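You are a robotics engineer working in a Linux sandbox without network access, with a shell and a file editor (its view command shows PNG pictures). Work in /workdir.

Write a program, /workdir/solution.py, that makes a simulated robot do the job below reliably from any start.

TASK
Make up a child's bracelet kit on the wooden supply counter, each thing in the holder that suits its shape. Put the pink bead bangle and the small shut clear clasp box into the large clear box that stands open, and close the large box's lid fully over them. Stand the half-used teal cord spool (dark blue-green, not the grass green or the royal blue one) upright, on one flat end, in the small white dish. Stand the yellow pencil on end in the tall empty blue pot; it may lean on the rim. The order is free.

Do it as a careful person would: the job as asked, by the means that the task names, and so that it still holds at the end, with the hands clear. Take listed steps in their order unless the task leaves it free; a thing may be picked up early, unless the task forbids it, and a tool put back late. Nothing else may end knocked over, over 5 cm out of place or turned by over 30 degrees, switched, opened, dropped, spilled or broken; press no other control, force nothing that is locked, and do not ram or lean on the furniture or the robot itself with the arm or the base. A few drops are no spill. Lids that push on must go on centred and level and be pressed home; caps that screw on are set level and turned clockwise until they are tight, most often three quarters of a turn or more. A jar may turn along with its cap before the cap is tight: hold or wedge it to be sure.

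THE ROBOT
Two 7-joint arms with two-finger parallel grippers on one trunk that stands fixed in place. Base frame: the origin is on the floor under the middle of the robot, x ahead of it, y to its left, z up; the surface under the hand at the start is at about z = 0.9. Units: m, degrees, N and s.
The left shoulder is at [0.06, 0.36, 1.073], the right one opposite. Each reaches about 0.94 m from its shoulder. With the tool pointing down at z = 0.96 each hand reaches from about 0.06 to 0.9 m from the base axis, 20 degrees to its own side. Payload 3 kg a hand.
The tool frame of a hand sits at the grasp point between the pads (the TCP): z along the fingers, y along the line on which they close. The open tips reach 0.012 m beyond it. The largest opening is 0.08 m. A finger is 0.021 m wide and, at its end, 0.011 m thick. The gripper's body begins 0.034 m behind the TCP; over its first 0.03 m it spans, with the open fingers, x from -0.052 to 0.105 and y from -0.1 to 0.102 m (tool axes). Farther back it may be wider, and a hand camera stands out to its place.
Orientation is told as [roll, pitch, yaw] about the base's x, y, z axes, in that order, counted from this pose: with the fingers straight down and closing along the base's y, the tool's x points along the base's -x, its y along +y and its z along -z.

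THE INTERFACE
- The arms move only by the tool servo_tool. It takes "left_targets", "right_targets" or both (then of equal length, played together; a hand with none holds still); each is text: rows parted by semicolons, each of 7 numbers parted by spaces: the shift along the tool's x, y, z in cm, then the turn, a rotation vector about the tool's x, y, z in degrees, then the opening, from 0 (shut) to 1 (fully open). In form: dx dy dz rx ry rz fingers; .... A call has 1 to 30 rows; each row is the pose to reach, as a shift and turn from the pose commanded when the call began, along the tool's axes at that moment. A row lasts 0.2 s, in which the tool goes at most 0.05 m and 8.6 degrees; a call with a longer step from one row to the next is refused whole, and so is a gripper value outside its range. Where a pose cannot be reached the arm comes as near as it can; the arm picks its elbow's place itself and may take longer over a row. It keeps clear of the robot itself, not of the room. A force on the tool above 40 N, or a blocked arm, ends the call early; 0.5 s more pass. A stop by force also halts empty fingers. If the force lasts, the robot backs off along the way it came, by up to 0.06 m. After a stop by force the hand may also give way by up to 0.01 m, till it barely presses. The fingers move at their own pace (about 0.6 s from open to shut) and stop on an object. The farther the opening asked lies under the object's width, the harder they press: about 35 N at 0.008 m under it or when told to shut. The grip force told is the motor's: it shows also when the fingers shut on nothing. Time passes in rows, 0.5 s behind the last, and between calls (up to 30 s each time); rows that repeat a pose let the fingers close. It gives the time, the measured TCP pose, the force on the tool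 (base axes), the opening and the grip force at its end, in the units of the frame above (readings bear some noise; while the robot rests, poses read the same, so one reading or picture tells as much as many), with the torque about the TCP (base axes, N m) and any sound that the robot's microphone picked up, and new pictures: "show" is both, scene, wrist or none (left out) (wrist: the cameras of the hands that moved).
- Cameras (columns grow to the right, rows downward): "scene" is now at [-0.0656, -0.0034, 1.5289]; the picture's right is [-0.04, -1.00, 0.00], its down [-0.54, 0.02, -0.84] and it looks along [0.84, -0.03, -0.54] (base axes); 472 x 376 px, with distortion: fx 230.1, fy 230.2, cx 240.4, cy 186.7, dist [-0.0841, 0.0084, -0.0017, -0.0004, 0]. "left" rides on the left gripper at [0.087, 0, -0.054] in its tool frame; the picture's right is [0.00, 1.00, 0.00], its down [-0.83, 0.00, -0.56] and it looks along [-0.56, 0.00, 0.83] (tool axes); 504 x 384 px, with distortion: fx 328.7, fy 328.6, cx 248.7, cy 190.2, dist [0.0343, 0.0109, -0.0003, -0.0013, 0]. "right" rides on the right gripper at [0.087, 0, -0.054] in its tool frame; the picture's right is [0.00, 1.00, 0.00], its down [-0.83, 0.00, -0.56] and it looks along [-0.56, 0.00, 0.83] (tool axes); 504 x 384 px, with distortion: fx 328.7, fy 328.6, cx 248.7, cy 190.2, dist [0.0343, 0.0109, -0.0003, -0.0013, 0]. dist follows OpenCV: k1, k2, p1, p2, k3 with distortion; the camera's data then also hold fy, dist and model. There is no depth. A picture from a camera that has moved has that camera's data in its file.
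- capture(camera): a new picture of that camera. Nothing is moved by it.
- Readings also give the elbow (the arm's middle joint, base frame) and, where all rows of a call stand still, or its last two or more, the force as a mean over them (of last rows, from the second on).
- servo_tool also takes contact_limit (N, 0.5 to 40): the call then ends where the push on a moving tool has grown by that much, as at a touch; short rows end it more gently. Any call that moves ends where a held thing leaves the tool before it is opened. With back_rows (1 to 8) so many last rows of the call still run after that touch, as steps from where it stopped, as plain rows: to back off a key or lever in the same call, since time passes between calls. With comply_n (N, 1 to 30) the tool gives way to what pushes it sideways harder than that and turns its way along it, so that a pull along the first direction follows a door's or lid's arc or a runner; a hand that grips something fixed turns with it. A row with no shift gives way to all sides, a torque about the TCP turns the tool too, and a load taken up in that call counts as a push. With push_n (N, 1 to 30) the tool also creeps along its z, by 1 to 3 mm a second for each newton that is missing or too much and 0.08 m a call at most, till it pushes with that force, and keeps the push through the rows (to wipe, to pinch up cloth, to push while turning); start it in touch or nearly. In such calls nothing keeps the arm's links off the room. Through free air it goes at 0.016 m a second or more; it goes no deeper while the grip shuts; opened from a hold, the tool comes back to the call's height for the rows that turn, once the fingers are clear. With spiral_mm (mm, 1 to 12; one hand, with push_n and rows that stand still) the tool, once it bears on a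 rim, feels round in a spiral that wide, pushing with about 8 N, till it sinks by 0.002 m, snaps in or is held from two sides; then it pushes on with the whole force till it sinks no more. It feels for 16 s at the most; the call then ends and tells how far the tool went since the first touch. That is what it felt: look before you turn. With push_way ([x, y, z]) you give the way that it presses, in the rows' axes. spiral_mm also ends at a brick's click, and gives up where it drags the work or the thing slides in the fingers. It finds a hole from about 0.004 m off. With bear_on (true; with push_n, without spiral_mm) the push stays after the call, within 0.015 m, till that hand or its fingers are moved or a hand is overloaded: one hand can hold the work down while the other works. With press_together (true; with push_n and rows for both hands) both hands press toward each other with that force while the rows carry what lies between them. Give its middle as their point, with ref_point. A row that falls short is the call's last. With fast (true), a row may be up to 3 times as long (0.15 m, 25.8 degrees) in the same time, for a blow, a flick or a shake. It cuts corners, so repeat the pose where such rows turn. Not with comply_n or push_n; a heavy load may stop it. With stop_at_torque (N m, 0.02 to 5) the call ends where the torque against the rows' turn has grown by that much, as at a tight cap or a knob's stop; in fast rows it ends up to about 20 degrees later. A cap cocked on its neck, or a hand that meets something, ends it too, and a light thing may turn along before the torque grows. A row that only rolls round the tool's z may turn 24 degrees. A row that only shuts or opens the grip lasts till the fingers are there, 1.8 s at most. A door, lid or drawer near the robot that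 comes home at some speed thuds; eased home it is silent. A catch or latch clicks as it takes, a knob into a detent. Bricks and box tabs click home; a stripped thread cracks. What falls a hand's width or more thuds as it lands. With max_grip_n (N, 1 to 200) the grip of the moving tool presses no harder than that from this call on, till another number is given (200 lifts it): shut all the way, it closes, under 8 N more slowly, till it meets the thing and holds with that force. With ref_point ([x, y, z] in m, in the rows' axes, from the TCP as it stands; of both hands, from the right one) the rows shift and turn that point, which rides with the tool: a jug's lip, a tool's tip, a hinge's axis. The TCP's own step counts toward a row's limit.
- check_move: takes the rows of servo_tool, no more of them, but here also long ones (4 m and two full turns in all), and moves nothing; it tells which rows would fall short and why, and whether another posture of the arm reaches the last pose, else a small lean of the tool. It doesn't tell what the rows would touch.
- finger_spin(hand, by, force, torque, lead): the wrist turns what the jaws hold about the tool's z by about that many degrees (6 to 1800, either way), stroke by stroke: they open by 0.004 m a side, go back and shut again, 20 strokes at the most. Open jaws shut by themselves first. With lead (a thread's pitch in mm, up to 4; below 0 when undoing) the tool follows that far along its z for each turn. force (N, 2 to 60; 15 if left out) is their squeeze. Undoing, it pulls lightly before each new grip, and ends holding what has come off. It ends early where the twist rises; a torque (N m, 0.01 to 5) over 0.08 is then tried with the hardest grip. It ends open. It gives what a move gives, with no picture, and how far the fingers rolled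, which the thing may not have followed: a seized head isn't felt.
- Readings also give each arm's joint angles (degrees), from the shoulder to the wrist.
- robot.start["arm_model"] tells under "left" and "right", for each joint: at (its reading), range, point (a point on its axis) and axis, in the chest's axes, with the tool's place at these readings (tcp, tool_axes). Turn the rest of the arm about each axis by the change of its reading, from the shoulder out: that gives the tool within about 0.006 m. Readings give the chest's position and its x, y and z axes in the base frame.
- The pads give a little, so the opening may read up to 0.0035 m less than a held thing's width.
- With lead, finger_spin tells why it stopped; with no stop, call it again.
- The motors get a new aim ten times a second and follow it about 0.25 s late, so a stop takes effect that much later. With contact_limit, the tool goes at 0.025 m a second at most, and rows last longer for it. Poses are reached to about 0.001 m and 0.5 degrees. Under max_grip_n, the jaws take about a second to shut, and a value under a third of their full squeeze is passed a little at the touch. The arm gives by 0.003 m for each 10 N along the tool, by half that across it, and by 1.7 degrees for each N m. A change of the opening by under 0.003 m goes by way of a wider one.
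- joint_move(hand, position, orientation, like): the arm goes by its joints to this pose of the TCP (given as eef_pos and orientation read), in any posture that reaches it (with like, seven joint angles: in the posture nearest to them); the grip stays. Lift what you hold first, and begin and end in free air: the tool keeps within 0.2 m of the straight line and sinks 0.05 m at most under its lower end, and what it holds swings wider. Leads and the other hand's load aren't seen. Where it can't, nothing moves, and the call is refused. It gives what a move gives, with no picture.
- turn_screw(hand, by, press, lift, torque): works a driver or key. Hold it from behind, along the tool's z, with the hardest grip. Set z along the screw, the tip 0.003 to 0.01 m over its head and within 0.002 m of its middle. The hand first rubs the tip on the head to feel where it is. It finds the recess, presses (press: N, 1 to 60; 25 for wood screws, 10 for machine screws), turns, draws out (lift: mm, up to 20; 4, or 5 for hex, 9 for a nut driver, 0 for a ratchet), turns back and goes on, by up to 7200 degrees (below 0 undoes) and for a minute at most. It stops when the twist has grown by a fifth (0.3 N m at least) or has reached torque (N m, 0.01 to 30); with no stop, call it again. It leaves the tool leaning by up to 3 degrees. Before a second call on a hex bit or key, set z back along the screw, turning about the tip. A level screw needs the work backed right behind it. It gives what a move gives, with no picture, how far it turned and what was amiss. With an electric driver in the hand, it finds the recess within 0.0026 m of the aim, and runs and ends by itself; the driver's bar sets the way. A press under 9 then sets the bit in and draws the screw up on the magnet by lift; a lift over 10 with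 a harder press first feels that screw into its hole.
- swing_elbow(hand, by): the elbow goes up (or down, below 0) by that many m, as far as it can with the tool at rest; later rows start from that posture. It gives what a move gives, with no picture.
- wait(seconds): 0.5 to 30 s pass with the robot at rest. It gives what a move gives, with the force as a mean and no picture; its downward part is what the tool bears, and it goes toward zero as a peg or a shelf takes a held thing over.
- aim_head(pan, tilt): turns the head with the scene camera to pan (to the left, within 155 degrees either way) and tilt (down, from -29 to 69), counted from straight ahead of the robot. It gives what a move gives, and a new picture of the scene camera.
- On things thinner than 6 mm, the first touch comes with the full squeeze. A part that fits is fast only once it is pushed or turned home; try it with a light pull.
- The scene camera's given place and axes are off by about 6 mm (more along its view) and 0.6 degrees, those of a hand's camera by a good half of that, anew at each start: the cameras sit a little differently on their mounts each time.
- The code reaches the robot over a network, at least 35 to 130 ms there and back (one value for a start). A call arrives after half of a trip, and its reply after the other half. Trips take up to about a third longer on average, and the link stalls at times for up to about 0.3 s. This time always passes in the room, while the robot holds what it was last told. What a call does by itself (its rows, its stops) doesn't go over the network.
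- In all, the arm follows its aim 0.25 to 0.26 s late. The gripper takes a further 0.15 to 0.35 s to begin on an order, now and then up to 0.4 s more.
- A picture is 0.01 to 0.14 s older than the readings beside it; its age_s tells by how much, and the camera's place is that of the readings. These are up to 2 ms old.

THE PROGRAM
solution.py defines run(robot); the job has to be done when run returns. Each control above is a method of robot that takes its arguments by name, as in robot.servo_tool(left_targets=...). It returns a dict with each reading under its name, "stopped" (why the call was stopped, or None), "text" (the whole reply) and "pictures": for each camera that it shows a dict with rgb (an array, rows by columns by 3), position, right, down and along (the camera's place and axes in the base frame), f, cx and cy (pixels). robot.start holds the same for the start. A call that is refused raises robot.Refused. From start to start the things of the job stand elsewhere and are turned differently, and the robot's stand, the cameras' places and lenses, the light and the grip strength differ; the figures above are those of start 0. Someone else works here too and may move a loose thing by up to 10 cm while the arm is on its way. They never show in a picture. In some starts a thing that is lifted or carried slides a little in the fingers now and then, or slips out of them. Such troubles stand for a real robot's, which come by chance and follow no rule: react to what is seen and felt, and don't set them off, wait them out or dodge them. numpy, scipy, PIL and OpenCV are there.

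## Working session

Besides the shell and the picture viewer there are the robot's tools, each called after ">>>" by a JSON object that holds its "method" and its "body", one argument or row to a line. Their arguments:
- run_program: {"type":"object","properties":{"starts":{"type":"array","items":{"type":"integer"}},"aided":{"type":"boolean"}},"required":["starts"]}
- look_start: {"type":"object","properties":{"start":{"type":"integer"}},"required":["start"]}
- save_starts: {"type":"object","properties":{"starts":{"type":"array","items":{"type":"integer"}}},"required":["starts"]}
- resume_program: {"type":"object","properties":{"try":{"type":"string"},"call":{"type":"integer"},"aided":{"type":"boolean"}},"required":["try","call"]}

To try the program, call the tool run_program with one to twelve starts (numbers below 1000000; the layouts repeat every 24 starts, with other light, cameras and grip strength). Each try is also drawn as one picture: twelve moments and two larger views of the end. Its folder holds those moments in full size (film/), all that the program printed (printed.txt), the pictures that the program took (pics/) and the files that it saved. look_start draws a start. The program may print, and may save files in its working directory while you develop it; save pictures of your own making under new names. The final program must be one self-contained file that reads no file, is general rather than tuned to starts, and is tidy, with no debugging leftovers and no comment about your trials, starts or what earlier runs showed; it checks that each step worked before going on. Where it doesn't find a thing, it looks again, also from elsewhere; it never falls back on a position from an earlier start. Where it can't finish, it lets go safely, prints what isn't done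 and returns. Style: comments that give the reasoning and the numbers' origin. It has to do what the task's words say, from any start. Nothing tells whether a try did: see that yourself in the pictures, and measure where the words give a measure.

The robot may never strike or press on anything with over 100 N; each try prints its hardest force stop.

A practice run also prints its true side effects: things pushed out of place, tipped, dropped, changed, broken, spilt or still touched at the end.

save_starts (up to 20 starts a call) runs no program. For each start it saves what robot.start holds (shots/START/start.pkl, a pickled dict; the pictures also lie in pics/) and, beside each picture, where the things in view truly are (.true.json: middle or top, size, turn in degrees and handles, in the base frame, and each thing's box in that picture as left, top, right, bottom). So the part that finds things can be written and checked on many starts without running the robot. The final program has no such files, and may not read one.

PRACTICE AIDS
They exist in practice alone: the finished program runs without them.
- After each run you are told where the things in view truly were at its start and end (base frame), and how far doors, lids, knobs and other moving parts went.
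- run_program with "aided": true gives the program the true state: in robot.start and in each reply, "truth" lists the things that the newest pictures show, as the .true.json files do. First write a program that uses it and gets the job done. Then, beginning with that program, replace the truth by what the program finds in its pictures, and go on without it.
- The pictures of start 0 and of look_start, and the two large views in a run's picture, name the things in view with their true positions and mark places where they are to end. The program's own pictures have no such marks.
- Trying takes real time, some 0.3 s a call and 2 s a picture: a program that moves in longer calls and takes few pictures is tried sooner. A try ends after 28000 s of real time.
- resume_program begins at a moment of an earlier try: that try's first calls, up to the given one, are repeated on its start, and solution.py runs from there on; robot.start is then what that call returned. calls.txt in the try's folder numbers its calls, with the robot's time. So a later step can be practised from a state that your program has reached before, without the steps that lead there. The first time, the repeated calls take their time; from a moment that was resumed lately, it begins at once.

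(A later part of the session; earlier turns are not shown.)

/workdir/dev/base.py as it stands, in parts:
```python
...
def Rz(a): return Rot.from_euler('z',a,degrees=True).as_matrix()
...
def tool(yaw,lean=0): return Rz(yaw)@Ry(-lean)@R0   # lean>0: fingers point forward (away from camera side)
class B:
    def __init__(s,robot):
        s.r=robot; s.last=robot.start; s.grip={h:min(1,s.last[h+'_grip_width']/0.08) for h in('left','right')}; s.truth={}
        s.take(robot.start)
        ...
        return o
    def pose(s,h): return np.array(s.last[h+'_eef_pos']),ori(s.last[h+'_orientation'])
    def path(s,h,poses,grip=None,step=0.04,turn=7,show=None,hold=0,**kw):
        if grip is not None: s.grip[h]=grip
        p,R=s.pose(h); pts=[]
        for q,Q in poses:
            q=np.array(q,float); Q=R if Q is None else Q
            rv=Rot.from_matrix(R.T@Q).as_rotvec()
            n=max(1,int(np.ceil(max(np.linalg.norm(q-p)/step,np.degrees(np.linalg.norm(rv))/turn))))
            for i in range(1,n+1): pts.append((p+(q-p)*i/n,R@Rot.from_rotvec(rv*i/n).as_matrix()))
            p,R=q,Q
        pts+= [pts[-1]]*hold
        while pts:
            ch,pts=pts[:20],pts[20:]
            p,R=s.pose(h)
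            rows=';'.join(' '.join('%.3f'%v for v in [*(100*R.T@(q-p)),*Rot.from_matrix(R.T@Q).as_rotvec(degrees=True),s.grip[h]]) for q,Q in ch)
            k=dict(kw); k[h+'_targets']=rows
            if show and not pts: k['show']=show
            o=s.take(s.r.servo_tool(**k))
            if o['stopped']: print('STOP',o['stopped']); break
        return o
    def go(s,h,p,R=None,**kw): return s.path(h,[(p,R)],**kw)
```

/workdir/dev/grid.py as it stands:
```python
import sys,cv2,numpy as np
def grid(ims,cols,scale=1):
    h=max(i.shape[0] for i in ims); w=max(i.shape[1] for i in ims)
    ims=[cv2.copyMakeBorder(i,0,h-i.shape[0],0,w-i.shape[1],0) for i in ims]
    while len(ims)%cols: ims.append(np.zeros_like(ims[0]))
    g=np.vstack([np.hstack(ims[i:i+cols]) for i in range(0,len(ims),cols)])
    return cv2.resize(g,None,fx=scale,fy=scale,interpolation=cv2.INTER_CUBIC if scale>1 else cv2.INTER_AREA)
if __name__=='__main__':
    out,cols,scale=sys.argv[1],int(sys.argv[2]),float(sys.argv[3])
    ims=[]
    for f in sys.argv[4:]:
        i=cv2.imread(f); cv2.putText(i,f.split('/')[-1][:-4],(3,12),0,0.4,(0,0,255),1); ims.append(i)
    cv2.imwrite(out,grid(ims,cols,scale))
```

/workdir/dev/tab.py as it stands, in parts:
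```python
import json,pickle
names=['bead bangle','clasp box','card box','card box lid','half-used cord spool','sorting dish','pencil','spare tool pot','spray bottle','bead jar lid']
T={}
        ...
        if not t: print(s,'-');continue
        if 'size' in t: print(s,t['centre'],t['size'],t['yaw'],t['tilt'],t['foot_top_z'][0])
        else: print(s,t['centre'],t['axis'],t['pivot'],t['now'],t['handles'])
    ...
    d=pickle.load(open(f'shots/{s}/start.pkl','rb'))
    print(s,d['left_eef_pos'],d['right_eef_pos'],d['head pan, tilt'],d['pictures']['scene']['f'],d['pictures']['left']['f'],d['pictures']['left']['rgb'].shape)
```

View /workdir/dev/g.png

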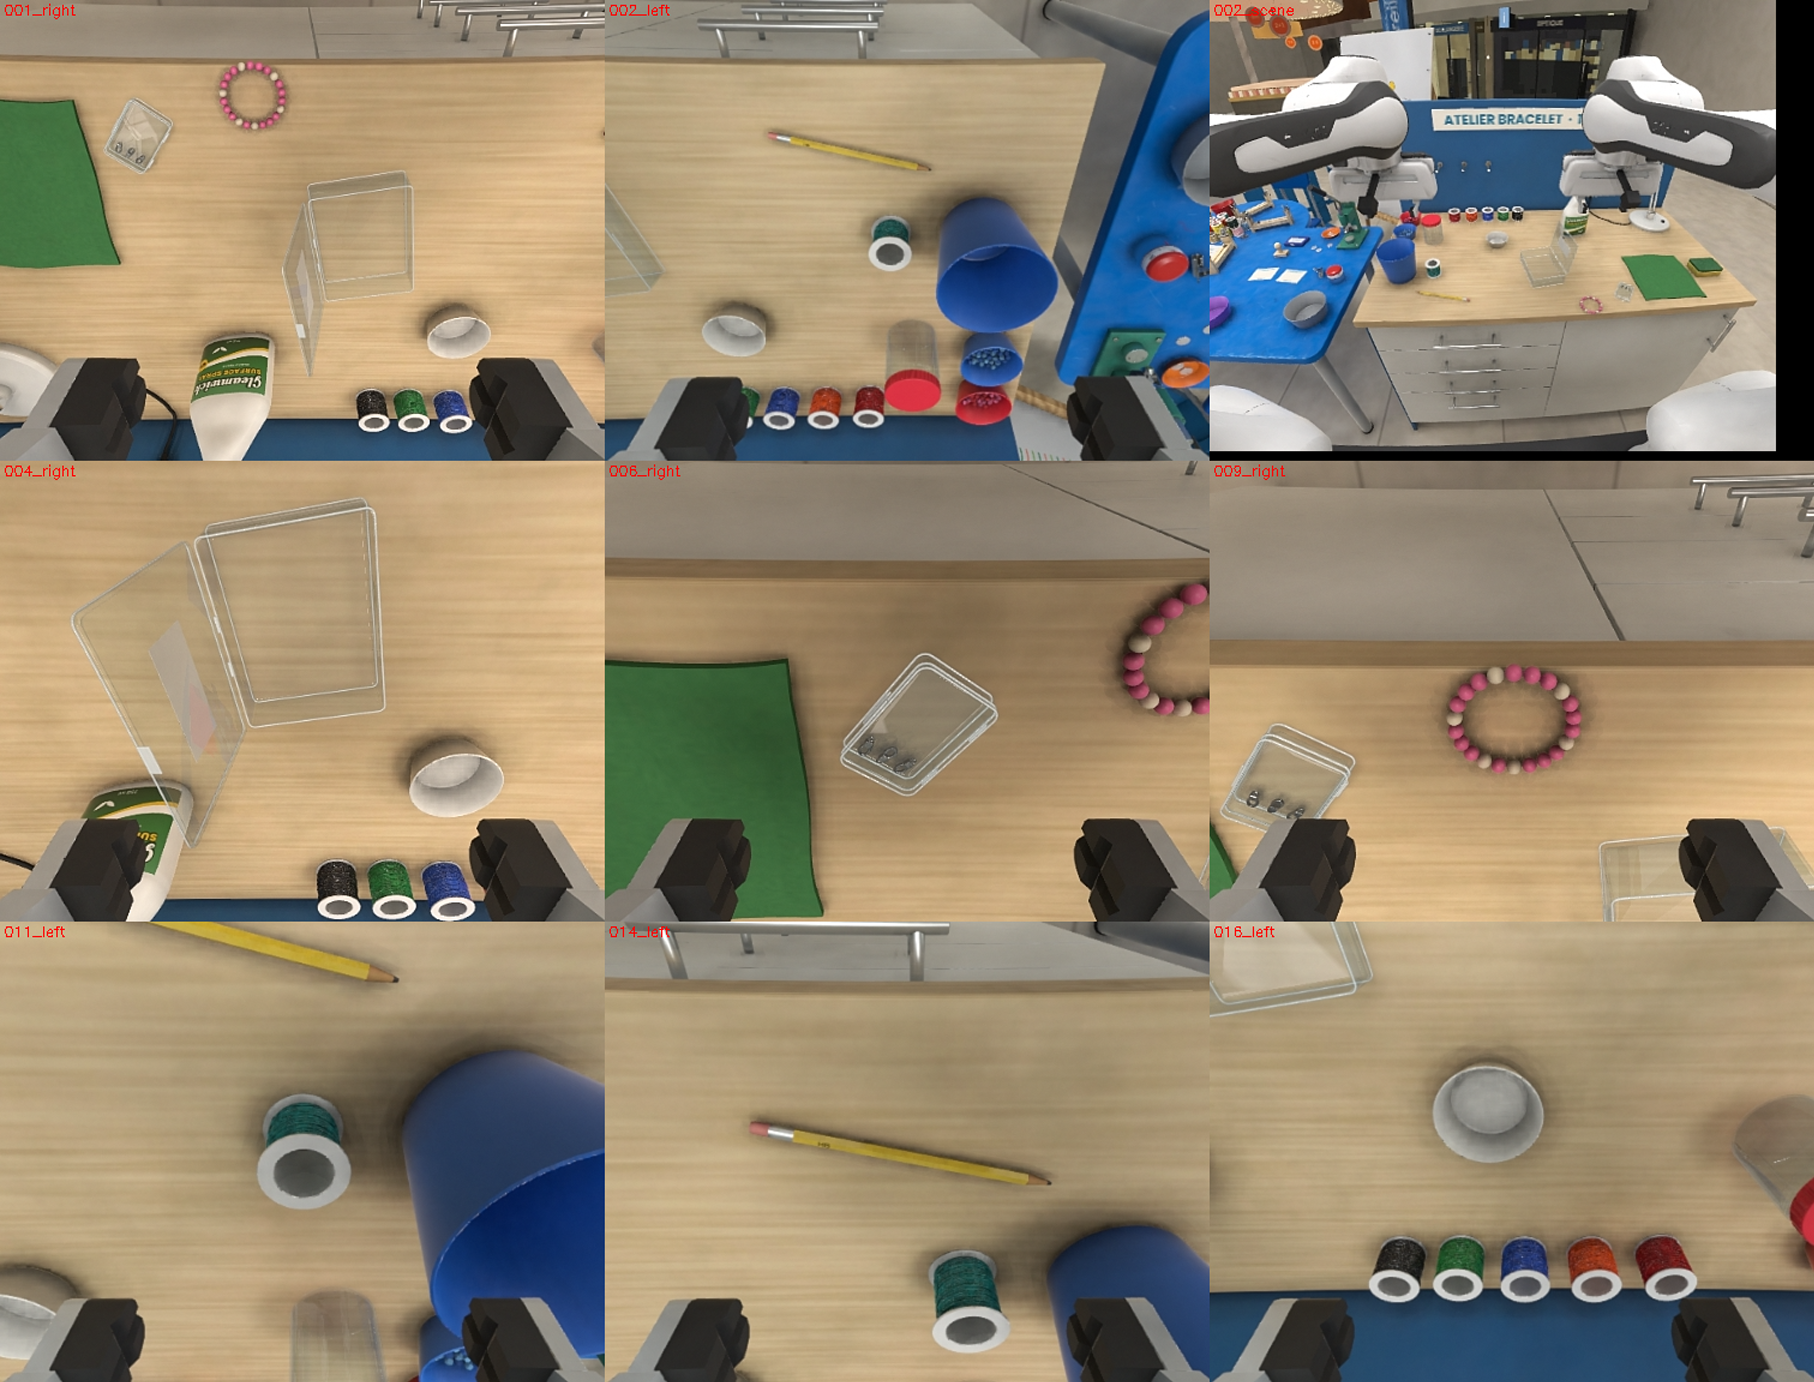

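```bash
cd /workdir; cat > solution.py <<'E'
import sys; sys.path.insert(0,'/workdir/dev')
from base import *
def run(robot):
    b=B(robot); T=b.truth; h='right'
    def rep(tag,o):
        std=('t','text','pictures','truth','chest position','chest axes','head pan, tilt')
        print(tag,o['t'],b.pose(h)[0],o[h+'_orientation'],o[h+'_ft_force'],o[h+'_grip_width'],o[h+'_grasp_force'],{k:v for k,v in o.items() if not k.startswith(('left_','right')) and k not in std and v is not None})
    def tr(n): print('   ',n,{k:v for k,v in T[n].items() if k in('centre','yaw','tilt','now','foot_top_z')})
    b.go('left',[0.4,0.35,1.25],tool(0,0))
    box=T['card box']; C=np.array([*box['centre'][:2],0.9]); Rb=Rz(box['yaw']); ty=box['yaw']+90
    c=np.array(T['clasp box']['centre']); R=tool(T['clasp box']['yaw'])
    rep('over',b.path(h,[([c[0],c[1],1.1],R),([c[0],c[1],0.925],R)],grip=0.85,show='wrist'))
    rep('touch',b.go(h,[c[0],c[1],0.905],R,contact_limit=4,step=0.004))
    p=b.pose(h)[0]
    rep('up',b.go(h,p+[0,0,0.002],R))
    rep('grip',b.go(h,p+[0,0,0.002],R,grip=0,max_grip_n=15,show='wrist'))
    rep('lift',b.go(h,[c[0],c[1],0.98],R,show='wrist')); tr('clasp box'); tr('clasp box lid')
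    q=C+Rb@[0.035,-0.010,0]
    rep('over box',b.path(h,[(q+Rb@[0,-0.08,0.08],tool(ty)),(q+[0,0,0.07],tool(ty))],show='both'))
    rep('down',b.go(h,q+[0,0,0.025],tool(ty)))
    rep('touch',b.go(h,q+[0,0,0.008],tool(ty),contact_limit=3,step=0.004))
    p=b.pose(h)[0]
    rep('open',b.go(h,p+[0,0,0.001],tool(ty),grip=0.64,hold=2))
    rep('out',b.path(h,[(q+[0,0,0.07],tool(ty)),(q+Rb@[0,-0.08,0.08],tool(ty))],show='wrist')); tr('clasp box'); tr('card box'); tr('card box lid')
    c=np.array(T['bead bangle']['centre']); R=tool(0); g=c+R[:,1]*0.029*-1
    rep('over',b.path(h,[([g[0],g[1],0.98],R),([g[0],g[1],0.925],R)],grip=0.45,show='wrist'))
    rep('touch',b.go(h,[g[0],g[1],0.905],R,contact_limit=4,step=0.004))
    p=b.pose(h)[0]
    rep('up',b.go(h,p+[0,0,0.001],R))
    rep('grip',b.go(h,p+[0,0,0.001],R,grip=0,max_grip_n=20,show='wrist'))
    rep('lift',b.go(h,[g[0],g[1],0.98],R,show='wrist')); tr('bead bangle')
    q=C+Rb@[-0.026,-0.010,0]-tool(ty)[:,1]*0.029
    print(Rb.T@(q-C))
    rep('over box',b.path(h,[(q+Rb@[0,-0.08,0.08],tool(ty)),(q+[0,0,0.07],tool(ty))],show='both')); tr('bead bangle')
    rep('down',b.go(h,q+[0,0,0.025],tool(ty)))
    rep('touch',b.go(h,q+[0,0,0.008],tool(ty),contact_limit=3,step=0.004))
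    p=b.pose(h)[0]
    rep('open',b.go(h,p+[0,0,0.001],tool(ty),grip=0.17,hold=2))
    rep('out',b.path(h,[(q+[0,0,0.07],tool(ty)),(q+Rb@[0,-0.08,0.08],tool(ty))],show='wrist')); tr('bead bangle'); tr('card box'); tr('card box lid')
    def arc(a,r=0.092,off=0.018):
        a=np.radians(a); return C+Rb@(np.array([0,0.0555,0.036])+r*np.array([0,-np.cos(a),np.sin(a)])+off*np.array([0,np.sin(a),np.cos(a)]))
    R=tool(ty)
    rep('behind',b.path(h,[(q+Rb@[0,-0.08,0.2],R),(arc(112)+[0,0,0.07],R),(arc(112)+[0,0,0.01],R)],grip=0,show='both'))
    for a0,a1 in [(105,90),(85,70),(65,50),(45,30),(25,10)]:
        rep('arc%d'%a1,b.path(h,[(arc(a),R) for a in range(a0,a1-1,-5)],show='wrist')); tr('card box lid'); tr('card box')
    f=C+Rb@[0,-0.042,0.036]
    rep('front',b.go(h,f+[0,0,0.028],R))
    for lim in (3,6,10):
        rep('press',b.go(h,f+[0,0,0.005],R,contact_limit=lim,step=0.003,show='wrist')); tr('card box lid')
    rep('out',b.go(h,f+Rb@[0,-0.03,0.15],R,grip=1,show='both')); tr('card box lid'); tr('card box')
E
```

```text
(no output)
```

>>> {"method": "run_program", "body": {
  "starts": [0],
  "aided": true
}}

```text
start 0: the program ran to its end; ended at 50 s after 32 calls; force stops 2, the hardest at 44 N; side effects: none; picture: runs/005_start0/film.png
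truly, at the start (base frame, m): bead bangle middle [0.449, -0.299, 0.904], turned 1.0 degrees; card box middle [0.612, -0.178, 0.918], turned -171.0 degrees; clasp box middle [0.49, -0.419, 0.904], turned -37.0 degrees; card box lid middle [0.623, -0.246, 0.991], turned to 100.1 degrees (shut 0.0, open 170.0); half-used cord spool middle [0.613, 0.183, 0.923], turned 7.0 degrees; sorting dish middle [0.768, -0.035, 0.916], turned -143.0 degrees; pencil middle [0.507, 0.142, 0.904], turned 77.0 degrees; spare tool pot middle [0.61, 0.291, 0.955], turned -81.0 degrees; spray bottle trigger middle [0.814, -0.304, 1.125], turned to -0.0 degrees (shut 0.0, open 20.0); spray bottle middle [0.82, -0.34, 1.035], turned -80.0 degrees; bead jar lid middle [0.8, 0.21, 0.994], turned -90.0 degrees; clasp box lid middle [0.489, -0.419, 0.912], turned to -0.0 degrees (shut 0.0, open 170.0)
truly, at the end (base frame, m): bead bangle middle [0.639, -0.164, 0.944], turned -79.0 degrees; card box middle [0.615, -0.174, 0.918], turned -172.0 degrees; clasp box middle [0.578, -0.17, 0.944], turned -81.0 degrees; card box lid middle [0.615, -0.174, 0.939], turned to -0.0 degrees (shut 0.0, open 170.0); half-used cord spool middle [0.613, 0.183, 0.923], turned 7.0 degrees; sorting dish middle [0.768, -0.035, 0.916], turned -143.0 degrees; pencil middle [0.507, 0.142, 0.904], turned 77.0 degrees; spare tool pot middle [0.61, 0.291, 0.955], turned -81.0 degrees; clasp box lid middle [0.578, -0.17, 0.952], turned to -0.0 degrees (shut 0.0, open 170.0); lobster clasp middle [0.598, -0.19, 0.943], turned -95.0 degrees; lobster clasp middle [0.589, -0.191, 0.943], turned 89.0 degrees; lobster clasp middle [0.577, -0.194, 0.943], turned -74.0 degrees; spray bottle middle [0.82, -0.34, 1.035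], turned -80.0 degrees; top supply unit drawer middle [0.647, 0.07, 0.779], slid to 0.0 (shut 0.0, open 0.475); bead jar lid middle [0.8, 0.21, 0.994], turned -90.0 degrees; cord spool middle [0.953, -0.133, 0.923], turned 40.0 degrees
truly, parts that move: card box lid turns from 0 (shut) to 170 (open) degrees: 100.1 at the start, -0 to 100.1 on the way, -0 at the end; spray bottle trigger turns from 0 (shut) to 20 (open) degrees: -0 at the start, -0 to -0 on the way, -0 at the end; clasp box lid turns from 0 (shut) to 170 (open) degrees: -0 at the start, -0 to -0 on the way, -0 at the end; supply cupboard door turns from 0 (shut) to 108 (open) degrees: 0 at the start, 0 to 0 on the way, 0 at the end; top supply unit drawer slides from 0 (shut) to 475 (open) mm: 0 at the start, 0 to 0 on the way, 0 at the end; second supply unit drawer slides from 0 (shut) to 475 (open) mm: 0 at the start, 0 to 0 on the way, 0 at the end
037 -0.136   0.9646] [-0.2, 0.2, -81.0] [0.1, -0.1, 2.4] 0.0 27.5 {'stops so far': '2, the hardest at 44 N'}
STOP stopped in row 2 (right hand): the force on the tool changed by as much as was asked; the commanded pose now lies on the row's line, as far along as the tool got
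press 45.6 [ 0.6039 -0.1358  0.9646] [-0.3, 0.2, -81.1] [0.9, 0.1, 1.9] 0.0 27.1 {'stopped': "stopped in row 2 (right hand): the force on the tool changed by as much as was asked; the commanded pose now lies on the row's line, as far along as the tool got", 'stops so far': '2, the hardest at 44 N', 'stopped in row 2 (right hand)': "the force on the tool changed by as much as was asked; the commanded pose now lies on the row's line, as far along as the tool got"}
    card box lid {'centre': [0.615, -0.174, 0.939], 'now': -0.0}
STOP stopped in row 3 (right hand): the force on the tool changed by as much as was asked; the commanded pose now lies on the row's line, as far along as the tool got
press 46.8 [ 0.6042 -0.1357  0.9645] [-0.3, 0.2, -81.1] [0.9, -0.3, 1.8] 0.0 27.6 {'stopped': "stopped in row 3 (right hand): the force on the tool changed by as much as was asked; the commanded pose now lies on the row's line, as far along as the tool got", 'stops so far': '2, the hardest at 44 N', 'stopped in row 3 (right hand)': "the force on the tool changed by as much as was asked; the commanded pose now lies on the row's line, as far along as the tool got"}
    card box lid {'centre': [0.615, -0.174, 0.939], 'now': -0.0}
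STOP stopped in row 4 (right hand): the force on the tool changed by as much as was asked; the commanded pose now lies on the row's line, as far along as the tool got
press 48.2 [ 0.6064 -0.1358  0.9646] [0.4, 0.1, -80.9] [-0.6, -0.3, 2.9] 0.0 27.7 {'stopped': "stopped in row 4 (right hand): the force on the tool changed by as much as was asked; the commanded pose now lies on the row's line, as far along as the tool got", 'stops so far': '2, the hardest at 44 N', 'stopped in row 4 (right hand)': "the force on the tool changed by as much as was asked; the commanded pose now lies on the row's line, as far along as the tool got"}
    card box lid {'centre': [0.615, -0.174, 0.939], 'now': -0.0}
out 49.6 [ 0.5989 -0.1073  1.0842] [0.0, 0.1, -81.0] [0.8, -0.1, -0.7] 0.0797 0.0 {'stops so far': '2, the hardest at 44 N'}
    card box lid {'centre': [0.615, -0.174, 0.939], 'now': -0.0}
    card box {'centre': [0.615, -0.174, 0.918], 'yaw': -172.0, 'tilt': 0, 'foot_top_z': [0.9, 0.936]}
```

```bash
cd /workdir; cut -c1-260 runs/005_start0/printed.txt | head -62
```

```text
over 4.7 [ 0.4895 -0.4202  0.9274] [0.1, 0.2, -36.9] [-0.6, 0.2, 0.0] 0.068 0.1 {}
STOP stopped in row 6 (right hand): the force on the tool changed by as much as was asked; the commanded pose now lies on the row's line, as far along as the tool got
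touch 6.5 [ 0.4906 -0.4173  0.912 ] [0.0, 0.2, -36.8] [-0.4, 0.1, 0.2] 0.068 0.0 {'stopped': "stopped in row 6 (right hand): the force on the tool changed by as much as was asked; the commanded pose now lies on the row's line, as far along as the tool got", 's
up 7.3 [ 0.4892 -0.4174  0.914 ] [-0.1, -0.5, -37.4] [0.2, 0.5, -0.5] 0.068 0.1 {}
grip 8.5 [ 0.4913 -0.4171  0.914 ] [0.0, 0.2, -36.8] [-0.6, 0.2, -0.1] 0.0523 0.0 {}
lift 9.5 [ 0.4906 -0.4214  0.9811] [0.2, 0.0, -36.8] [0.6, 0.7, 0.3] 0.0447 13.0 {}
    clasp box {'centre': [0.491, -0.421, 0.971], 'yaw': -37.0, 'tilt': 0, 'foot_top_z': [0.967, 0.976]}
    clasp box lid {'centre': [0.491, -0.421, 0.979], 'now': -0.0}
over box 12.5 [ 0.5756 -0.1715  0.9686] [-0.2, -0.4, -81.4] [0.1, 0.2, -0.8] 0.0447 12.9 {'heard': 'thud'}
STOP stopped in row 2 (right hand): the force on the tool passed its limit at 41 N (the readings are from after the stop); the commanded pose is now the measured one
down 13.7 [ 0.5788 -0.1729  0.9519] [0.3, 0.1, -81.4] [-0.1, -0.1, 4.9] 0.0447 15.7 {'stopped': 'stopped in row 2 (right hand): the force on the tool passed its limit at 41 N (the readings are from after the stop); the commanded pose is now the measured one', 
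STOP stopped in row 2 (right hand): the force on the tool changed by as much as was asked; the commanded pose now lies on the row's line, as far along as the tool got
touch 14.6 [ 0.5789 -0.1729  0.952 ] [0.3, 0.1, -81.4] [1.3, 0.2, 0.8] 0.0447 15.7 {'stopped': "stopped in row 2 (right hand): the force on the tool changed by as much as was asked; the commanded pose now lies on the row's line, as far along as the tool got", 
open 16.3 [ 0.5784 -0.1724  0.953 ] [0.2, 0.0, -80.9] [0.2, -0.1, 0.6] 0.0509 0.1 {'stops so far': '1, the hardest at 41 N'}
out 17.7 [ 0.5629 -0.0932  0.9815] [0.2, -0.1, -80.9] [-0.3, -0.2, -0.5] 0.0509 0.0 {'stops so far': '1, the hardest at 41 N'}
    clasp box {'centre': [0.579, -0.173, 0.944], 'yaw': -81.0, 'tilt': 0, 'foot_top_z': [0.94, 0.949]}
    card box {'centre': [0.615, -0.174, 0.918], 'yaw': -172.0, 'tilt': 0, 'foot_top_z': [0.9, 0.936]}
    card box lid {'centre': [0.615, -0.174, 0.939], 'now': -0.0}
over 21.1 [ 0.4479 -0.329   0.9243] [0.1, 0.2, -0.3] [-0.2, 0.2, 0.6] 0.0358 0.1 {'stops so far': '1, the hardest at 41 N'}
STOP stopped in row 5 (right hand): the force on the tool changed by as much as was asked; the commanded pose now lies on the row's line, as far along as the tool got
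touch 22.8 [ 0.4492 -0.3284  0.912 ] [0.0, 0.1, 0.2] [-0.6, -0.2, -0.4] 0.0358 0.0 {'stopped': "stopped in row 5 (right hand): the force on the tool changed by as much as was asked; the commanded pose now lies on the row's line, as far along as the tool got", 
up 23.6 [ 0.4497 -0.3293  0.913 ] [0.1, 0.1, 0.2] [0.4, 0.3, 0.4] 0.0358 0.0 {'stops so far': '1, the hardest at 41 N'}
grip 25.0 [ 0.449  -0.3282  0.913 ] [0.1, -0.1, -0.1] [1.0, 0.1, 0.6] 0.014 0.1 {'stops so far': '1, the hardest at 41 N'}
lift 26.0 [ 0.4479 -0.327   0.9781] [0.0, -0.1, -0.1] [0.6, -0.2, 0.0] 0.0094 19.7 {'stops so far': '1, the hardest at 41 N'}
    bead bangle {'centre': [0.449, -0.299, 0.969], 'yaw': 4.0, 'tilt': 0, 'foot_top_z': [0.965, 0.973]}
[ 0.003 -0.01   0.   ]
over box 29.6 [ 0.6095 -0.1689  0.9713] [-0.1, -0.1, -80.9] [-0.2, 0.6, 0.4] 0.0094 19.4 {'stops so far': '1, the hardest at 41 N'}
    bead bangle {'centre': [0.637, -0.166, 0.963], 'yaw': -77.0, 'tilt': 0, 'foot_top_z': [0.958, 0.967]}
STOP stopped in row 2 (right hand): the force on the tool passed its limit at 44 N (the readings are from after the stop); the commanded pose is now the measured one
down 30.7 [ 0.6129 -0.1684  0.9646] [0.6, -0.2, -81.0] [1.0, 0.6, 5.6] 0.0094 20.2 {'stopped': 'stopped in row 2 (right hand): the force on the tool passed its limit at 44 N (the readings are from after the stop); the commanded pose is now the measured one', '
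STOP stopped in row 2 (right hand): the force on the tool changed by as much as was asked; the commanded pose now lies on the row's line, as far along as the tool got
touch 31.8 [ 0.6131 -0.1683  0.9649] [0.6, -0.2, -81.0] [0.8, 0.1, 3.5] 0.0094 19.2 {'stopped': "stopped in row 2 (right hand): the force on the tool changed by as much as was asked; the commanded pose now lies on the row's line, as far along as the tool got",
open 32.9 [ 0.6119 -0.1683  0.9649] [0.1, -0.1, -81.0] [-0.4, -0.7, 0.2] 0.0136 0.3 {'stops so far': '2, the hardest at 44 N'}
out 34.3 [ 0.5971 -0.0911  0.9807] [-0.2, 0.0, -81.0] [-0.8, 0.4, 0.2] 0.0136 0.1 {'stops so far': '2, the hardest at 44 N'}
    bead bangle {'centre': [0.639, -0.164, 0.944], 'yaw': -79.0, 'tilt': 0, 'foot_top_z': [0.94, 0.948]}
    card box {'centre': [0.615, -0.174, 0.918], 'yaw': -172.0, 'tilt': 0, 'foot_top_z': [0.9, 0.936]}
    card box lid {'centre': [0.615, -0.174, 0.939], 'now': -0.0}
behind 36.9 [ 0.6264 -0.2817  1.0228] [0.2, 0.2, -81.0] [-0.1, -0.5, -0.2] 0.0 27.2 {'stops so far': '2, the hardest at 44 N'}
arc90 38.3 [ 0.6248 -0.2515  1.0289] [-0.4, -0.3, -81.0] [-0.8, -0.2, -0.2] 0.0 27.4 {'stops so far': '2, the hardest at 44 N'}
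    card box lid {'centre': [0.615, -0.174, 0.939], 'now': -0.0}
    card box {'centre': [0.615, -0.174, 0.918], 'yaw': -172.0, 'tilt': 0, 'foot_top_z': [0.9, 0.936]}
arc70 39.7 [ 0.6175 -0.2179  1.0295] [0.2, 0.1, -81.0] [0.3, -0.4, 0.3] 0.0 27.0 {'stops so far': '2, the hardest at 44 N'}
    card box lid {'centre': [0.615, -0.174, 0.939], 'now': -0.0}
    card box {'centre': [0.615, -0.174, 0.918], 'yaw': -172.0, 'tilt': 0, 'foot_top_z': [0.9, 0.936]}
arc50 41.1 [ 0.6128 -0.1878  1.0164] [0.2, 0.1, -81.0] [-0.3, -0.4, -0.9] 0.0 27.0 {'stops so far': '2, the hardest at 44 N'}
    card box lid {'centre': [0.615, -0.174, 0.939], 'now': -0.0}
    card box {'centre': [0.615, -0.174, 0.918], 'yaw': -172.0, 'tilt': 0, 'foot_top_z': [0.9, 0.936]}
arc30 42.5 [ 0.6107 -0.1635  0.998 ] [-0.3, 0.2, -81.0] [-0.4, -0.1, 0.3] 0.0 27.4 {'stops so far': '2, the hardest at 44 N'}
    card box lid {'centre': [0.615, -0.174, 0.939], 'now': -0.0}
    card box {'centre': [0.615, -0.174, 0.918], 'yaw': -172.0, 'tilt': 0, 'foot_top_z': [0.9, 0.936]}
arc10 43.9 [ 0.6069 -0.1457  0.9709] [0.2, -0.4, -81.0] [-0.2, 0.9, 1.1] 0.0 27.1 {'stops so far': '2, the hardest at 44 N'}
    card box lid {'centre': [0.615, -0.174, 0.939], 'now': -0.0}
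    card box {'centre': [0.615, -0.174, 0.918], 'yaw': -172.0, 'tilt': 0, 'foot_top_z': [0.9, 0.936]}
front 44.6 [ 0.6037 -0.136   0.9646] [-0.2, 0.2, -81.0] [0.1, -0.1, 2.4] 0.0 27.5 {'stops so far': '2, the hardest at 44 N'}
STOP stopped in row 2 (right hand): the force on the tool changed by as much as was asked; the commanded pose now lies on the row's line, as far along as the tool got
press 45.6 [ 0.6039 -0.1358  0.9646] [-0.3, 0.2, -81.1] [0.9, 0.1, 1.9] 0.0 27.1 {'stopped': "stopped in row 2 (right hand): the force on the tool changed by as much as was asked; the commanded pose now lies on the row's line, as far along as the tool got", 's
    card box lid {'centre': [0.615, -0.174, 0.939], 'now': -0.0}
STOP stopped in row 3 (right hand): the force on the tool changed by as much as was asked; the commanded pose now lies on the row's line, as far along as the tool got
press 46.8 [ 0.6042 -0.1357  0.9645] [-0.3, 0.2, -81.1] [0.9, -0.3, 1.8] 0.0 27.6 {'stopped': "stopped in row 3 (right hand): the force on the tool changed by as much as was asked; the commanded pose now lies on the row's line, as far along as the tool got", '
    card box lid {'centre': [0.615, -0.174, 0.939], 'now': -0.0}
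STOP stopped in row 4 (right hand): the force on the tool changed by as much as was asked; the commanded pose now lies on the row's line, as far along as the tool got
press 48.2 [ 0.6064 -0.1358  0.9646] [0.4, 0.1, -80.9] [-0.6, -0.3, 2.9] 0.0 27.7 {'stopped': "stopped in row 4 (right hand): the force on the tool changed by as much as was asked; the commanded pose now lies on the row's line, as far along as the tool got", '
```

View /workdir/runs/005_start0/film.png

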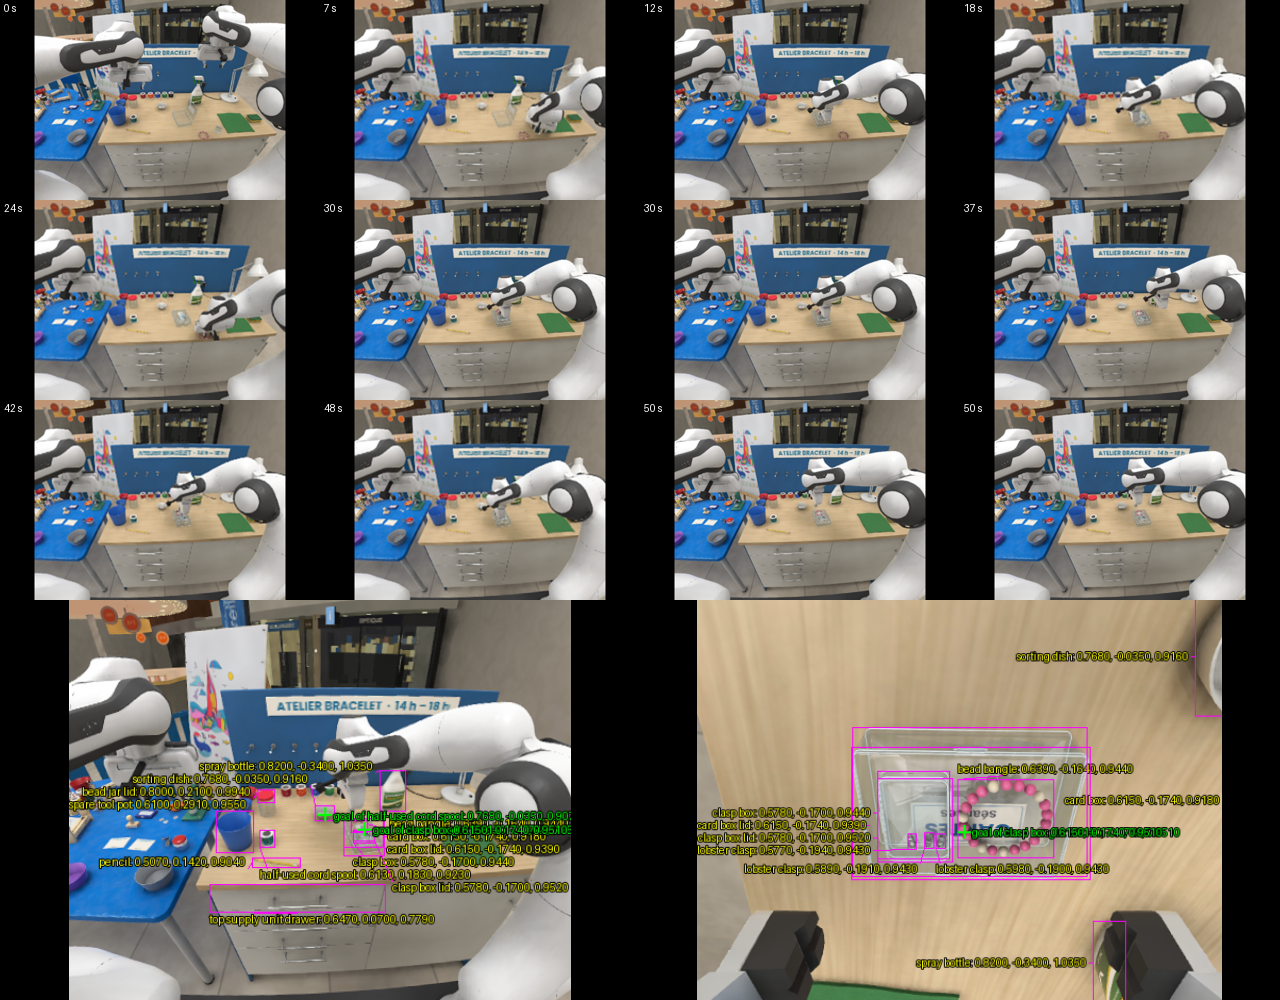

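```bash
cd /workdir; python3 - <<'E'
s=open('solution.py').read()
s=s.replace("[(q+Rb@[0,-0.08,0.08],tool(ty)),(q+[0,0,0.07],tool(ty))]","[(b.pose(h)[0]*[1,1,0]+[0,0,1.09],None),(q+Rb@[0,-0.08,0.19],tool(ty)),(q+Rb@[0,-0.04,0.12],tool(ty)),(q+[0,0,0.07],tool(ty))]")
s=s.replace("[([g[0],g[1],0.98],R),([g[0],g[1],0.925],R)]","[(b.pose(h)[0]*[1,1,0]+[0,0,1.09],None),([g[0],g[1],1.09],R),([g[0],g[1],0.925],R)]")
s=s.replace("R=tool(0); g=c+R[:,1]*0.029*-1","R=tool(0); g=c+R[:,1]*0.029").replace("-tool(ty)[:,1]*0.029","+tool(ty)[:,1]*0.029")
s=s.replace("grip=0,max_grip_n=15,","grip=0,max_grip_n=15,hold=6,").replace("grip=0,max_grip_n=20,","grip=0,max_grip_n=20,hold=5,")
s=s.replace("and k not in std","and not k.startswith('stop') and k not in std")
open('solution.py','w').write(s)
E
sed -i "s/print('STOP',o\['stopped'\])/print('STOP',o['stopped'][:70])/" dev/base.py
```

```text
(no output)
```

>>> {"method": "run_program", "body": {
  "starts": [0],
  "aided": true
}}

```text
start 0: the program ran to its end; ended at 55 s after 32 calls; force stops 0; side effects: none; picture: runs/006_start0/film.png
truly, at the start (base frame, m): bead bangle middle [0.449, -0.299, 0.904], turned 1.0 degrees; card box middle [0.612, -0.178, 0.918], turned -171.0 degrees; clasp box middle [0.49, -0.419, 0.904], turned -37.0 degrees; card box lid middle [0.623, -0.246, 0.991], turned to 100.1 degrees (shut 0.0, open 170.0); half-used cord spool middle [0.613, 0.183, 0.923], turned 7.0 degrees; sorting dish middle [0.768, -0.035, 0.916], turned -143.0 degrees; pencil middle [0.507, 0.142, 0.904], turned 77.0 degrees; spare tool pot middle [0.61, 0.291, 0.955], turned -81.0 degrees; spray bottle trigger middle [0.814, -0.304, 1.125], turned to -0.0 degrees (shut 0.0, open 20.0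); spray bottle middle [0.82, -0.34, 1.035], turned -80.0 degrees; bead jar lid middle [0.8, 0.21, 0.994], turned -90.0 degrees; clasp box lid middle [0.489, -0.419, 0.912], turned to -0.0 degrees (shut 0.0, open 170.0)
truly, at the end (base frame, m): bead bangle middle [0.643, -0.161, 0.913], turned -79.0 degrees; card box middle [0.627, -0.172, 0.918], turned -170.0 degrees; clasp box middle [0.59, -0.172, 0.906], turned -83.0 degrees; card box lid middle [0.627, -0.173, 0.939], turned to -0.0 degrees (shut 0.0, open 170.0); half-used cord spool middle [0.613, 0.183, 0.923], turned 7.0 degrees; sorting dish middle [0.768, -0.035, 0.916], turned -143.0 degrees; pencil middle [0.507, 0.142, 0.904], turned 77.0 degrees; spare tool pot middle [0.61, 0.291, 0.955], turned -81.0 degrees; clasp box lid middle [0.59, -0.172, 0.914], turned to -0.0 degrees (shut 0.0, open 170.0); lobster clasp middle [0.58, -0.193, 0.905], turned -71.0 degrees; spray bottle middle [0.82, -0.34, 1.035], turned -80.0 degrees; top supply unit drawer middle [0.647, 0.07, 0.779], slid to 0.0 (shut 0.0, open 0.475); bead jar lid middle [0.8, 0.21, 0.994], turned -90.0 degrees; cord spool middle [0.953, -0.133, 0.923], turned 40.0 degrees; grass green cord spool middle [0.952, -0.07, 0.923], turned 35.0 degrees; bead jar middle [0.8, 0.21, 0.949], turned -90.0 degrees
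truly, parts that move: card box lid turns from 0 (shut) to 170 (open) degrees: 100.1 at the start, -0 to 100.9 on the way, -0 at the end; spray bottle trigger turns from 0 (shut) to 20 (open) degrees: -0 at the start, -0 to -0 on the way, -0 at the end; clasp box lid turns from 0 (shut) to 170 (open) degrees: -0 at the start, -0 to -0 on the way, -0 at the end; supply cupboard door turns from 0 (shut) to 108 (open) degrees: 0 at the start, 0 to 0 on the way, 0 at the end; top supply unit drawer slides from 0 (shut) to 475 (open) mm: 0 at the start, 0 to 0 on the way, 0 at the end; second supply unit drawer slides from 0 (shut) to 475 (open) mm: 0 at the start, 0 to 0 on the way, 0 at the end
0.626, -0.172, 0.918], 'yaw': -170.0, 'tilt': 0, 'foot_top_z': [0.9, 0.936]}
    card box lid {'centre': [0.639, -0.241, 0.99], 'now': 100.9}
behind 41.5 [ 0.6291 -0.2832  1.0254] [0.0, 0.2, -81.0] [0.3, -1.0, 0.7] 0.0 0.0 {}
arc90 42.9 [ 0.6243 -0.2515  1.0278] [0.1, 0.1, -81.0] [0.0, -0.1, 0.0] 0.0 0.0 {}
    card box lid {'centre': [0.637, -0.233, 0.992], 'now': 92.7}
    card box {'centre': [0.626, -0.172, 0.918], 'yaw': -170.0, 'tilt': 0, 'foot_top_z': [0.9, 0.936]}
arc70 44.3 [ 0.6175 -0.2167  1.029 ] [0.0, -0.4, -81.0] [-0.5, 0.2, -1.0] 0.0 0.1 {}
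    card box lid {'centre': [0.633, -0.212, 0.99], 'now': 70.2}
    card box {'centre': [0.626, -0.172, 0.918], 'yaw': -170.0, 'tilt': 0, 'foot_top_z': [0.9, 0.936]}
arc50 45.7 [ 0.6124 -0.1881  1.0172] [0.1, 0.1, -80.9] [-0.1, -0.2, 0.8] 0.0 0.0 {}
    card box lid {'centre': [0.63, -0.194, 0.98], 'now': 49.2}
    card box {'centre': [0.626, -0.172, 0.918], 'yaw': -170.0, 'tilt': 0, 'foot_top_z': [0.9, 0.936]}
arc30 47.1 [ 0.6107 -0.1644  0.9969] [0.0, 0.1, -80.9] [1.2, 0.1, 0.3] 0.0 0.0 {'heard': 'thud'}
    card box lid {'centre': [0.626, -0.173, 0.939], 'now': 0.3}
    card box {'centre': [0.626, -0.172, 0.918], 'yaw': -170.0, 'tilt': 0, 'foot_top_z': [0.9, 0.936]}
arc10 48.5 [ 0.6068 -0.1461  0.971 ] [0.1, 0.1, -81.0] [0.1, -0.4, 0.5] 0.0 0.0 {}
    card box lid {'centre': [0.626, -0.173, 0.939], 'now': 0.3}
    card box {'centre': [0.626, -0.172, 0.918], 'yaw': -170.0, 'tilt': 0, 'foot_top_z': [0.9, 0.936]}
front 49.2 [ 0.6035 -0.135   0.9641] [-0.3, -0.2, -81.0] [0.6, 0.8, 0.3] 0.0 0.1 {}
STOP stopped in row 6 (right hand): the force on the tool changed by as muc
press 51.0 [ 0.6051 -0.1363  0.9519] [-0.3, -0.1, -81.0] [0.6, -0.6, 0.6] 0.0 0.3 {}
    card box lid {'centre': [0.626, -0.173, 0.939], 'now': 0.1}
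STOP stopped in row 3 (right hand): the force on the tool changed by as muc
press 52.3 [ 0.6051 -0.1361  0.9518] [-0.1, -0.1, -81.0] [0.5, -0.6, -0.7] 0.0 0.0 {}
    card box lid {'centre': [0.626, -0.173, 0.939], 'now': -0.0}
STOP stopped in row 3 (right hand): the force on the tool changed by as muc
press 53.5 [ 0.6063 -0.1357  0.9521] [-0.2, -0.1, -81.0] [0.6, -0.7, 0.8] 0.0 0.1 {}
    card box lid {'centre': [0.627, -0.173, 0.939], 'now': -0.0}
out 54.9 [ 0.5982 -0.1074  1.0843] [0.4, 0.0, -81.1] [0.2, 0.0, 0.1] 0.0796 0.1 {}
    card box lid {'centre': [0.627, -0.173, 0.939], 'now': -0.0}
    card box {'centre': [0.627, -0.172, 0.918], 'yaw': -170.0, 'tilt': 0, 'foot_top_z': [0.9, 0.936]}
```

```bash
cd /workdir; d=$(ls -d runs/* | tail -1); cut -c1-200 $d/printed.txt; python3 dev/grid.py dev/g.png 4 0.9 $(ls $d/pics/*right.png | tail -n +2 | head -12)
```

```text
over 4.8 [ 0.4897 -0.4202  0.9272] [0.0, 0.2, -36.9] [0.2, -1.0, 0.9] 0.0682 0.0 {}
STOP stopped in row 6 (right hand): the force on the tool changed by as muc
touch 6.5 [ 0.4901 -0.4173  0.9119] [0.0, 0.0, -36.9] [-0.6, -0.3, 1.0] 0.0682 0.0 {}
up 7.3 [ 0.4903 -0.4179  0.9144] [0.0, 0.0, -36.9] [-0.7, -0.8, -0.5] 0.0682 0.1 {}
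grip 9.3 [ 0.4896 -0.4165  0.9139] [0.0, 0.0, -37.4] [0.2, -0.3, 0.5] 0.0452 13.7 {}
lift 10.2 [ 0.4903 -0.4212  0.9807] [0.0, -0.1, -36.9] [0.3, -0.6, 0.6] 0.045 14.4 {}
    clasp box {'centre': [0.492, -0.422, 0.971], 'yaw': -37.0, 'tilt': 0, 'foot_top_z': [0.967, 0.976]}
    clasp box lid {'centre': [0.492, -0.422, 0.978], 'now': -0.0}
over box 14.2 [ 0.5758 -0.1722  0.9699] [0.4, 0.1, -80.8] [0.0, -1.0, -0.4] 0.045 14.0 {}
down 15.2 [ 0.5756 -0.1755  0.9302] [-1.1, -0.4, -81.2] [-3.7, -1.6, 15.4] 0.045 13.4 {}
STOP stopped in row 2 (right hand): the force on the tool changed by as muc
touch 16.2 [ 0.5767 -0.1756  0.931 ] [-0.9, -0.2, -81.3] [3.0, -0.3, 4.1] 0.0447 13.1 {}
open 17.9 [ 0.5761 -0.1744  0.9319] [0.2, -0.1, -80.9] [-0.6, 0.0, 4.0] 0.0511 0.5 {}
out 19.3 [ 0.5617 -0.0929  0.9809] [0.5, 0.2, -81.1] [0.2, -1.0, -0.7] 0.0511 0.2 {}
    clasp box {'centre': [0.579, -0.177, 0.906], 'yaw': -82.0, 'tilt': 0, 'foot_top_z': [0.902, 0.911]}
    card box {'centre': [0.609, -0.177, 0.918], 'yaw': -170.0, 'tilt': 0, 'foot_top_z': [0.9, 0.936]}
    card box lid {'centre': [0.62, -0.245, 0.991], 'now': 100.1}
over 23.9 [ 0.4471 -0.2692  0.9226] [0.0, 0.0, -0.1] [-0.4, -1.3, -0.1] 0.0359 0.0 {}
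STOP stopped in row 5 (right hand): the force on the tool changed by as muc
touch 25.5 [ 0.4505 -0.2718  0.912 ] [0.0, 0.0, -0.1] [-0.4, 0.7, 0.0] 0.0359 0.2 {}
up 26.2 [ 0.4513 -0.2727  0.913 ] [0.0, 0.0, 0.4] [-0.4, -0.3, -0.2] 0.0359 0.1 {}
grip 28.0 [ 0.4501 -0.2716  0.9128] [0.0, 0.0, -0.1] [-0.2, 0.3, -0.1] 0.0101 19.3 {}
lift 29.0 [ 0.4483 -0.2689  0.9786] [0.0, -0.1, -0.1] [-0.5, 0.0, -0.4] 0.01 18.4 {}
    bead bangle {'centre': [0.448, -0.297, 0.97], 'yaw': 2.0, 'tilt': 0, 'foot_top_z': [0.965, 0.974]}
[-0.055 -0.01   0.   ]
over box 33.6 [ 0.6628 -0.1636  0.9685] [0.0, 0.3, -81.0] [-0.2, 0.7, 0.2] 0.01 19.0 {}
    bead bangle {'centre': [0.636, -0.167, 0.96], 'yaw': -79.0, 'tilt': 0, 'foot_top_z': [0.955, 0.964]}
down 34.6 [ 0.6658 -0.1585  0.9262] [-0.1, -0.3, -81.0] [-0.8, 0.5, 0.4] 0.0101 19.0 {}
STOP stopped in row 3 (right hand): the force on the tool changed by as muc
touch 35.8 [ 0.6672 -0.1578  0.9247] [-0.1, -0.3, -81.0] [-0.7, 0.0, 1.1] 0.0102 19.6 {}
open 37.0 [ 0.6672 -0.1575  0.9251] [-0.1, 0.2, -81.0] [0.3, -0.2, 0.1] 0.014 0.1 {}
out 38.5 [ 0.6521 -0.0801  0.9793] [0.2, -0.1, -81.1] [0.4, -0.5, 0.8] 0.014 0.1 {}
    bead bangle {'centre': [0.642, -0.161, 0.913], 'yaw': -79.0, 'tilt': 12, 'foot_top_z': [0.902, 0.924]}
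    card box {'centre': [0.626, -0.172, 0.918], 'yaw': -170.0, 'tilt': 0, 'foot_top_z': [0.9, 0.936]}
    card box lid {'centre': [0.639, -0.241, 0.99], 'now': 100.9}
behind 41.5 [ 0.6291 -0.2832  1.0254] [0.0, 0.2, -81.0] [0.3, -1.0, 0.7] 0.0 0.0 {}
arc90 42.9 [ 0.6243 -0.2515  1.0278] [0.1, 0.1, -81.0] [0.0, -0.1, 0.0] 0.0 0.0 {}
    card box lid {'centre': [0.637, -0.233, 0.992], 'now': 92.7}
    card box {'centre': [0.626, -0.172, 0.918], 'yaw': -170.0, 'tilt': 0, 'foot_top_z': [0.9, 0.936]}
arc70 44.3 [ 0.6175 -0.2167  1.029 ] [0.0, -0.4, -81.0] [-0.5, 0.2, -1.0] 0.0 0.1 {}
    card box lid {'centre': [0.633, -0.212, 0.99], 'now': 70.2}
    card box {'centre': [0.626, -0.172, 0.918], 'yaw': -170.0, 'tilt': 0, 'foot_top_z': [0.9, 0.936]}
arc50 45.7 [ 0.6124 -0.1881  1.0172] [0.1, 0.1, -80.9] [-0.1, -0.2, 0.8] 0.0 0.0 {}
    card box lid {'centre': [0.63, -0.194, 0.98], 'now': 49.2}
    card box {'centre': [0.626, -0.172, 0.918], 'yaw': -170.0, 'tilt': 0, 'foot_top_z': [0.9, 0.936]}
arc30 47.1 [ 0.6107 -0.1644  0.9969] [0.0, 0.1, -80.9] [1.2, 0.1, 0.3] 0.0 0.0 {'heard': 'thud'}
    card box lid {'centre': [0.626, -0.173, 0.939], 'now': 0.3}
    card box {'centre': [0.626, -0.172, 0.918], 'yaw': -170.0, 'tilt': 0, 'foot_top_z': [0.9, 0.936]}
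arc10 48.5 [ 0.6068 -0.1461  0.971 ] [0.1, 0.1, -81.0] [0.1, -0.4, 0.5] 0.0 0.0 {}
    card box lid {'centre': [0.626, -0.173, 0.939], 'now': 0.3}
    card box {'centre': [0.626, -0.172, 0.918], 'yaw': -170.0, 'tilt': 0, 'foot_top_z': [0.9, 0.936]}
front 49.2 [ 0.6035 -0.135   0.9641] [-0.3, -0.2, -81.0] [0.6, 0.8, 0.3] 0.0 0.1 {}
STOP stopped in row 6 (right hand): the force on the tool changed by as muc
press 51.0 [ 0.6051 -0.1363  0.9519] [-0.3, -0.1, -81.0] [0.6, -0.6, 0.6] 0.0 0.3 {}
    card box lid {'centre': [0.626, -0.173, 0.939], 'now': 0.1}
STOP stopped in row 3 (right hand): the force on the tool changed by as muc
press 52.3 [ 0.6051 -0.1361  0.9518] [-0.1, -0.1, -81.0] [0.5, -0.6, -0.7] 0.0 0.0 {}
    card box lid {'centre': [0.626, -0.173, 0.939], 'now': -0.0}
STOP stopped in row 3 (right hand): the force on the tool changed by as muc
press 53.5 [ 0.6063 -0.1357  0.9521] [-0.2, -0.1, -81.0] [0.6, -0.7, 0.8] 0.0 0.1 {}
    card box lid {'centre': [0.627, -0.173, 0.939], 'now': -0.0}
out 54.9 [ 0.5982 -0.1074  1.0843] [0.4, 0.0, -81.1] [0.2, 0.0, 0.1] 0.0796 0.1 {}
    card box lid {'centre': [0.627, -0.173, 0.939], 'now': -0.0}
    card box {'centre': [0.627, -0.172, 0.918], 'yaw': -170.0, 'tilt': 0, 'foot_top_z': [0.9, 0.936]}
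```

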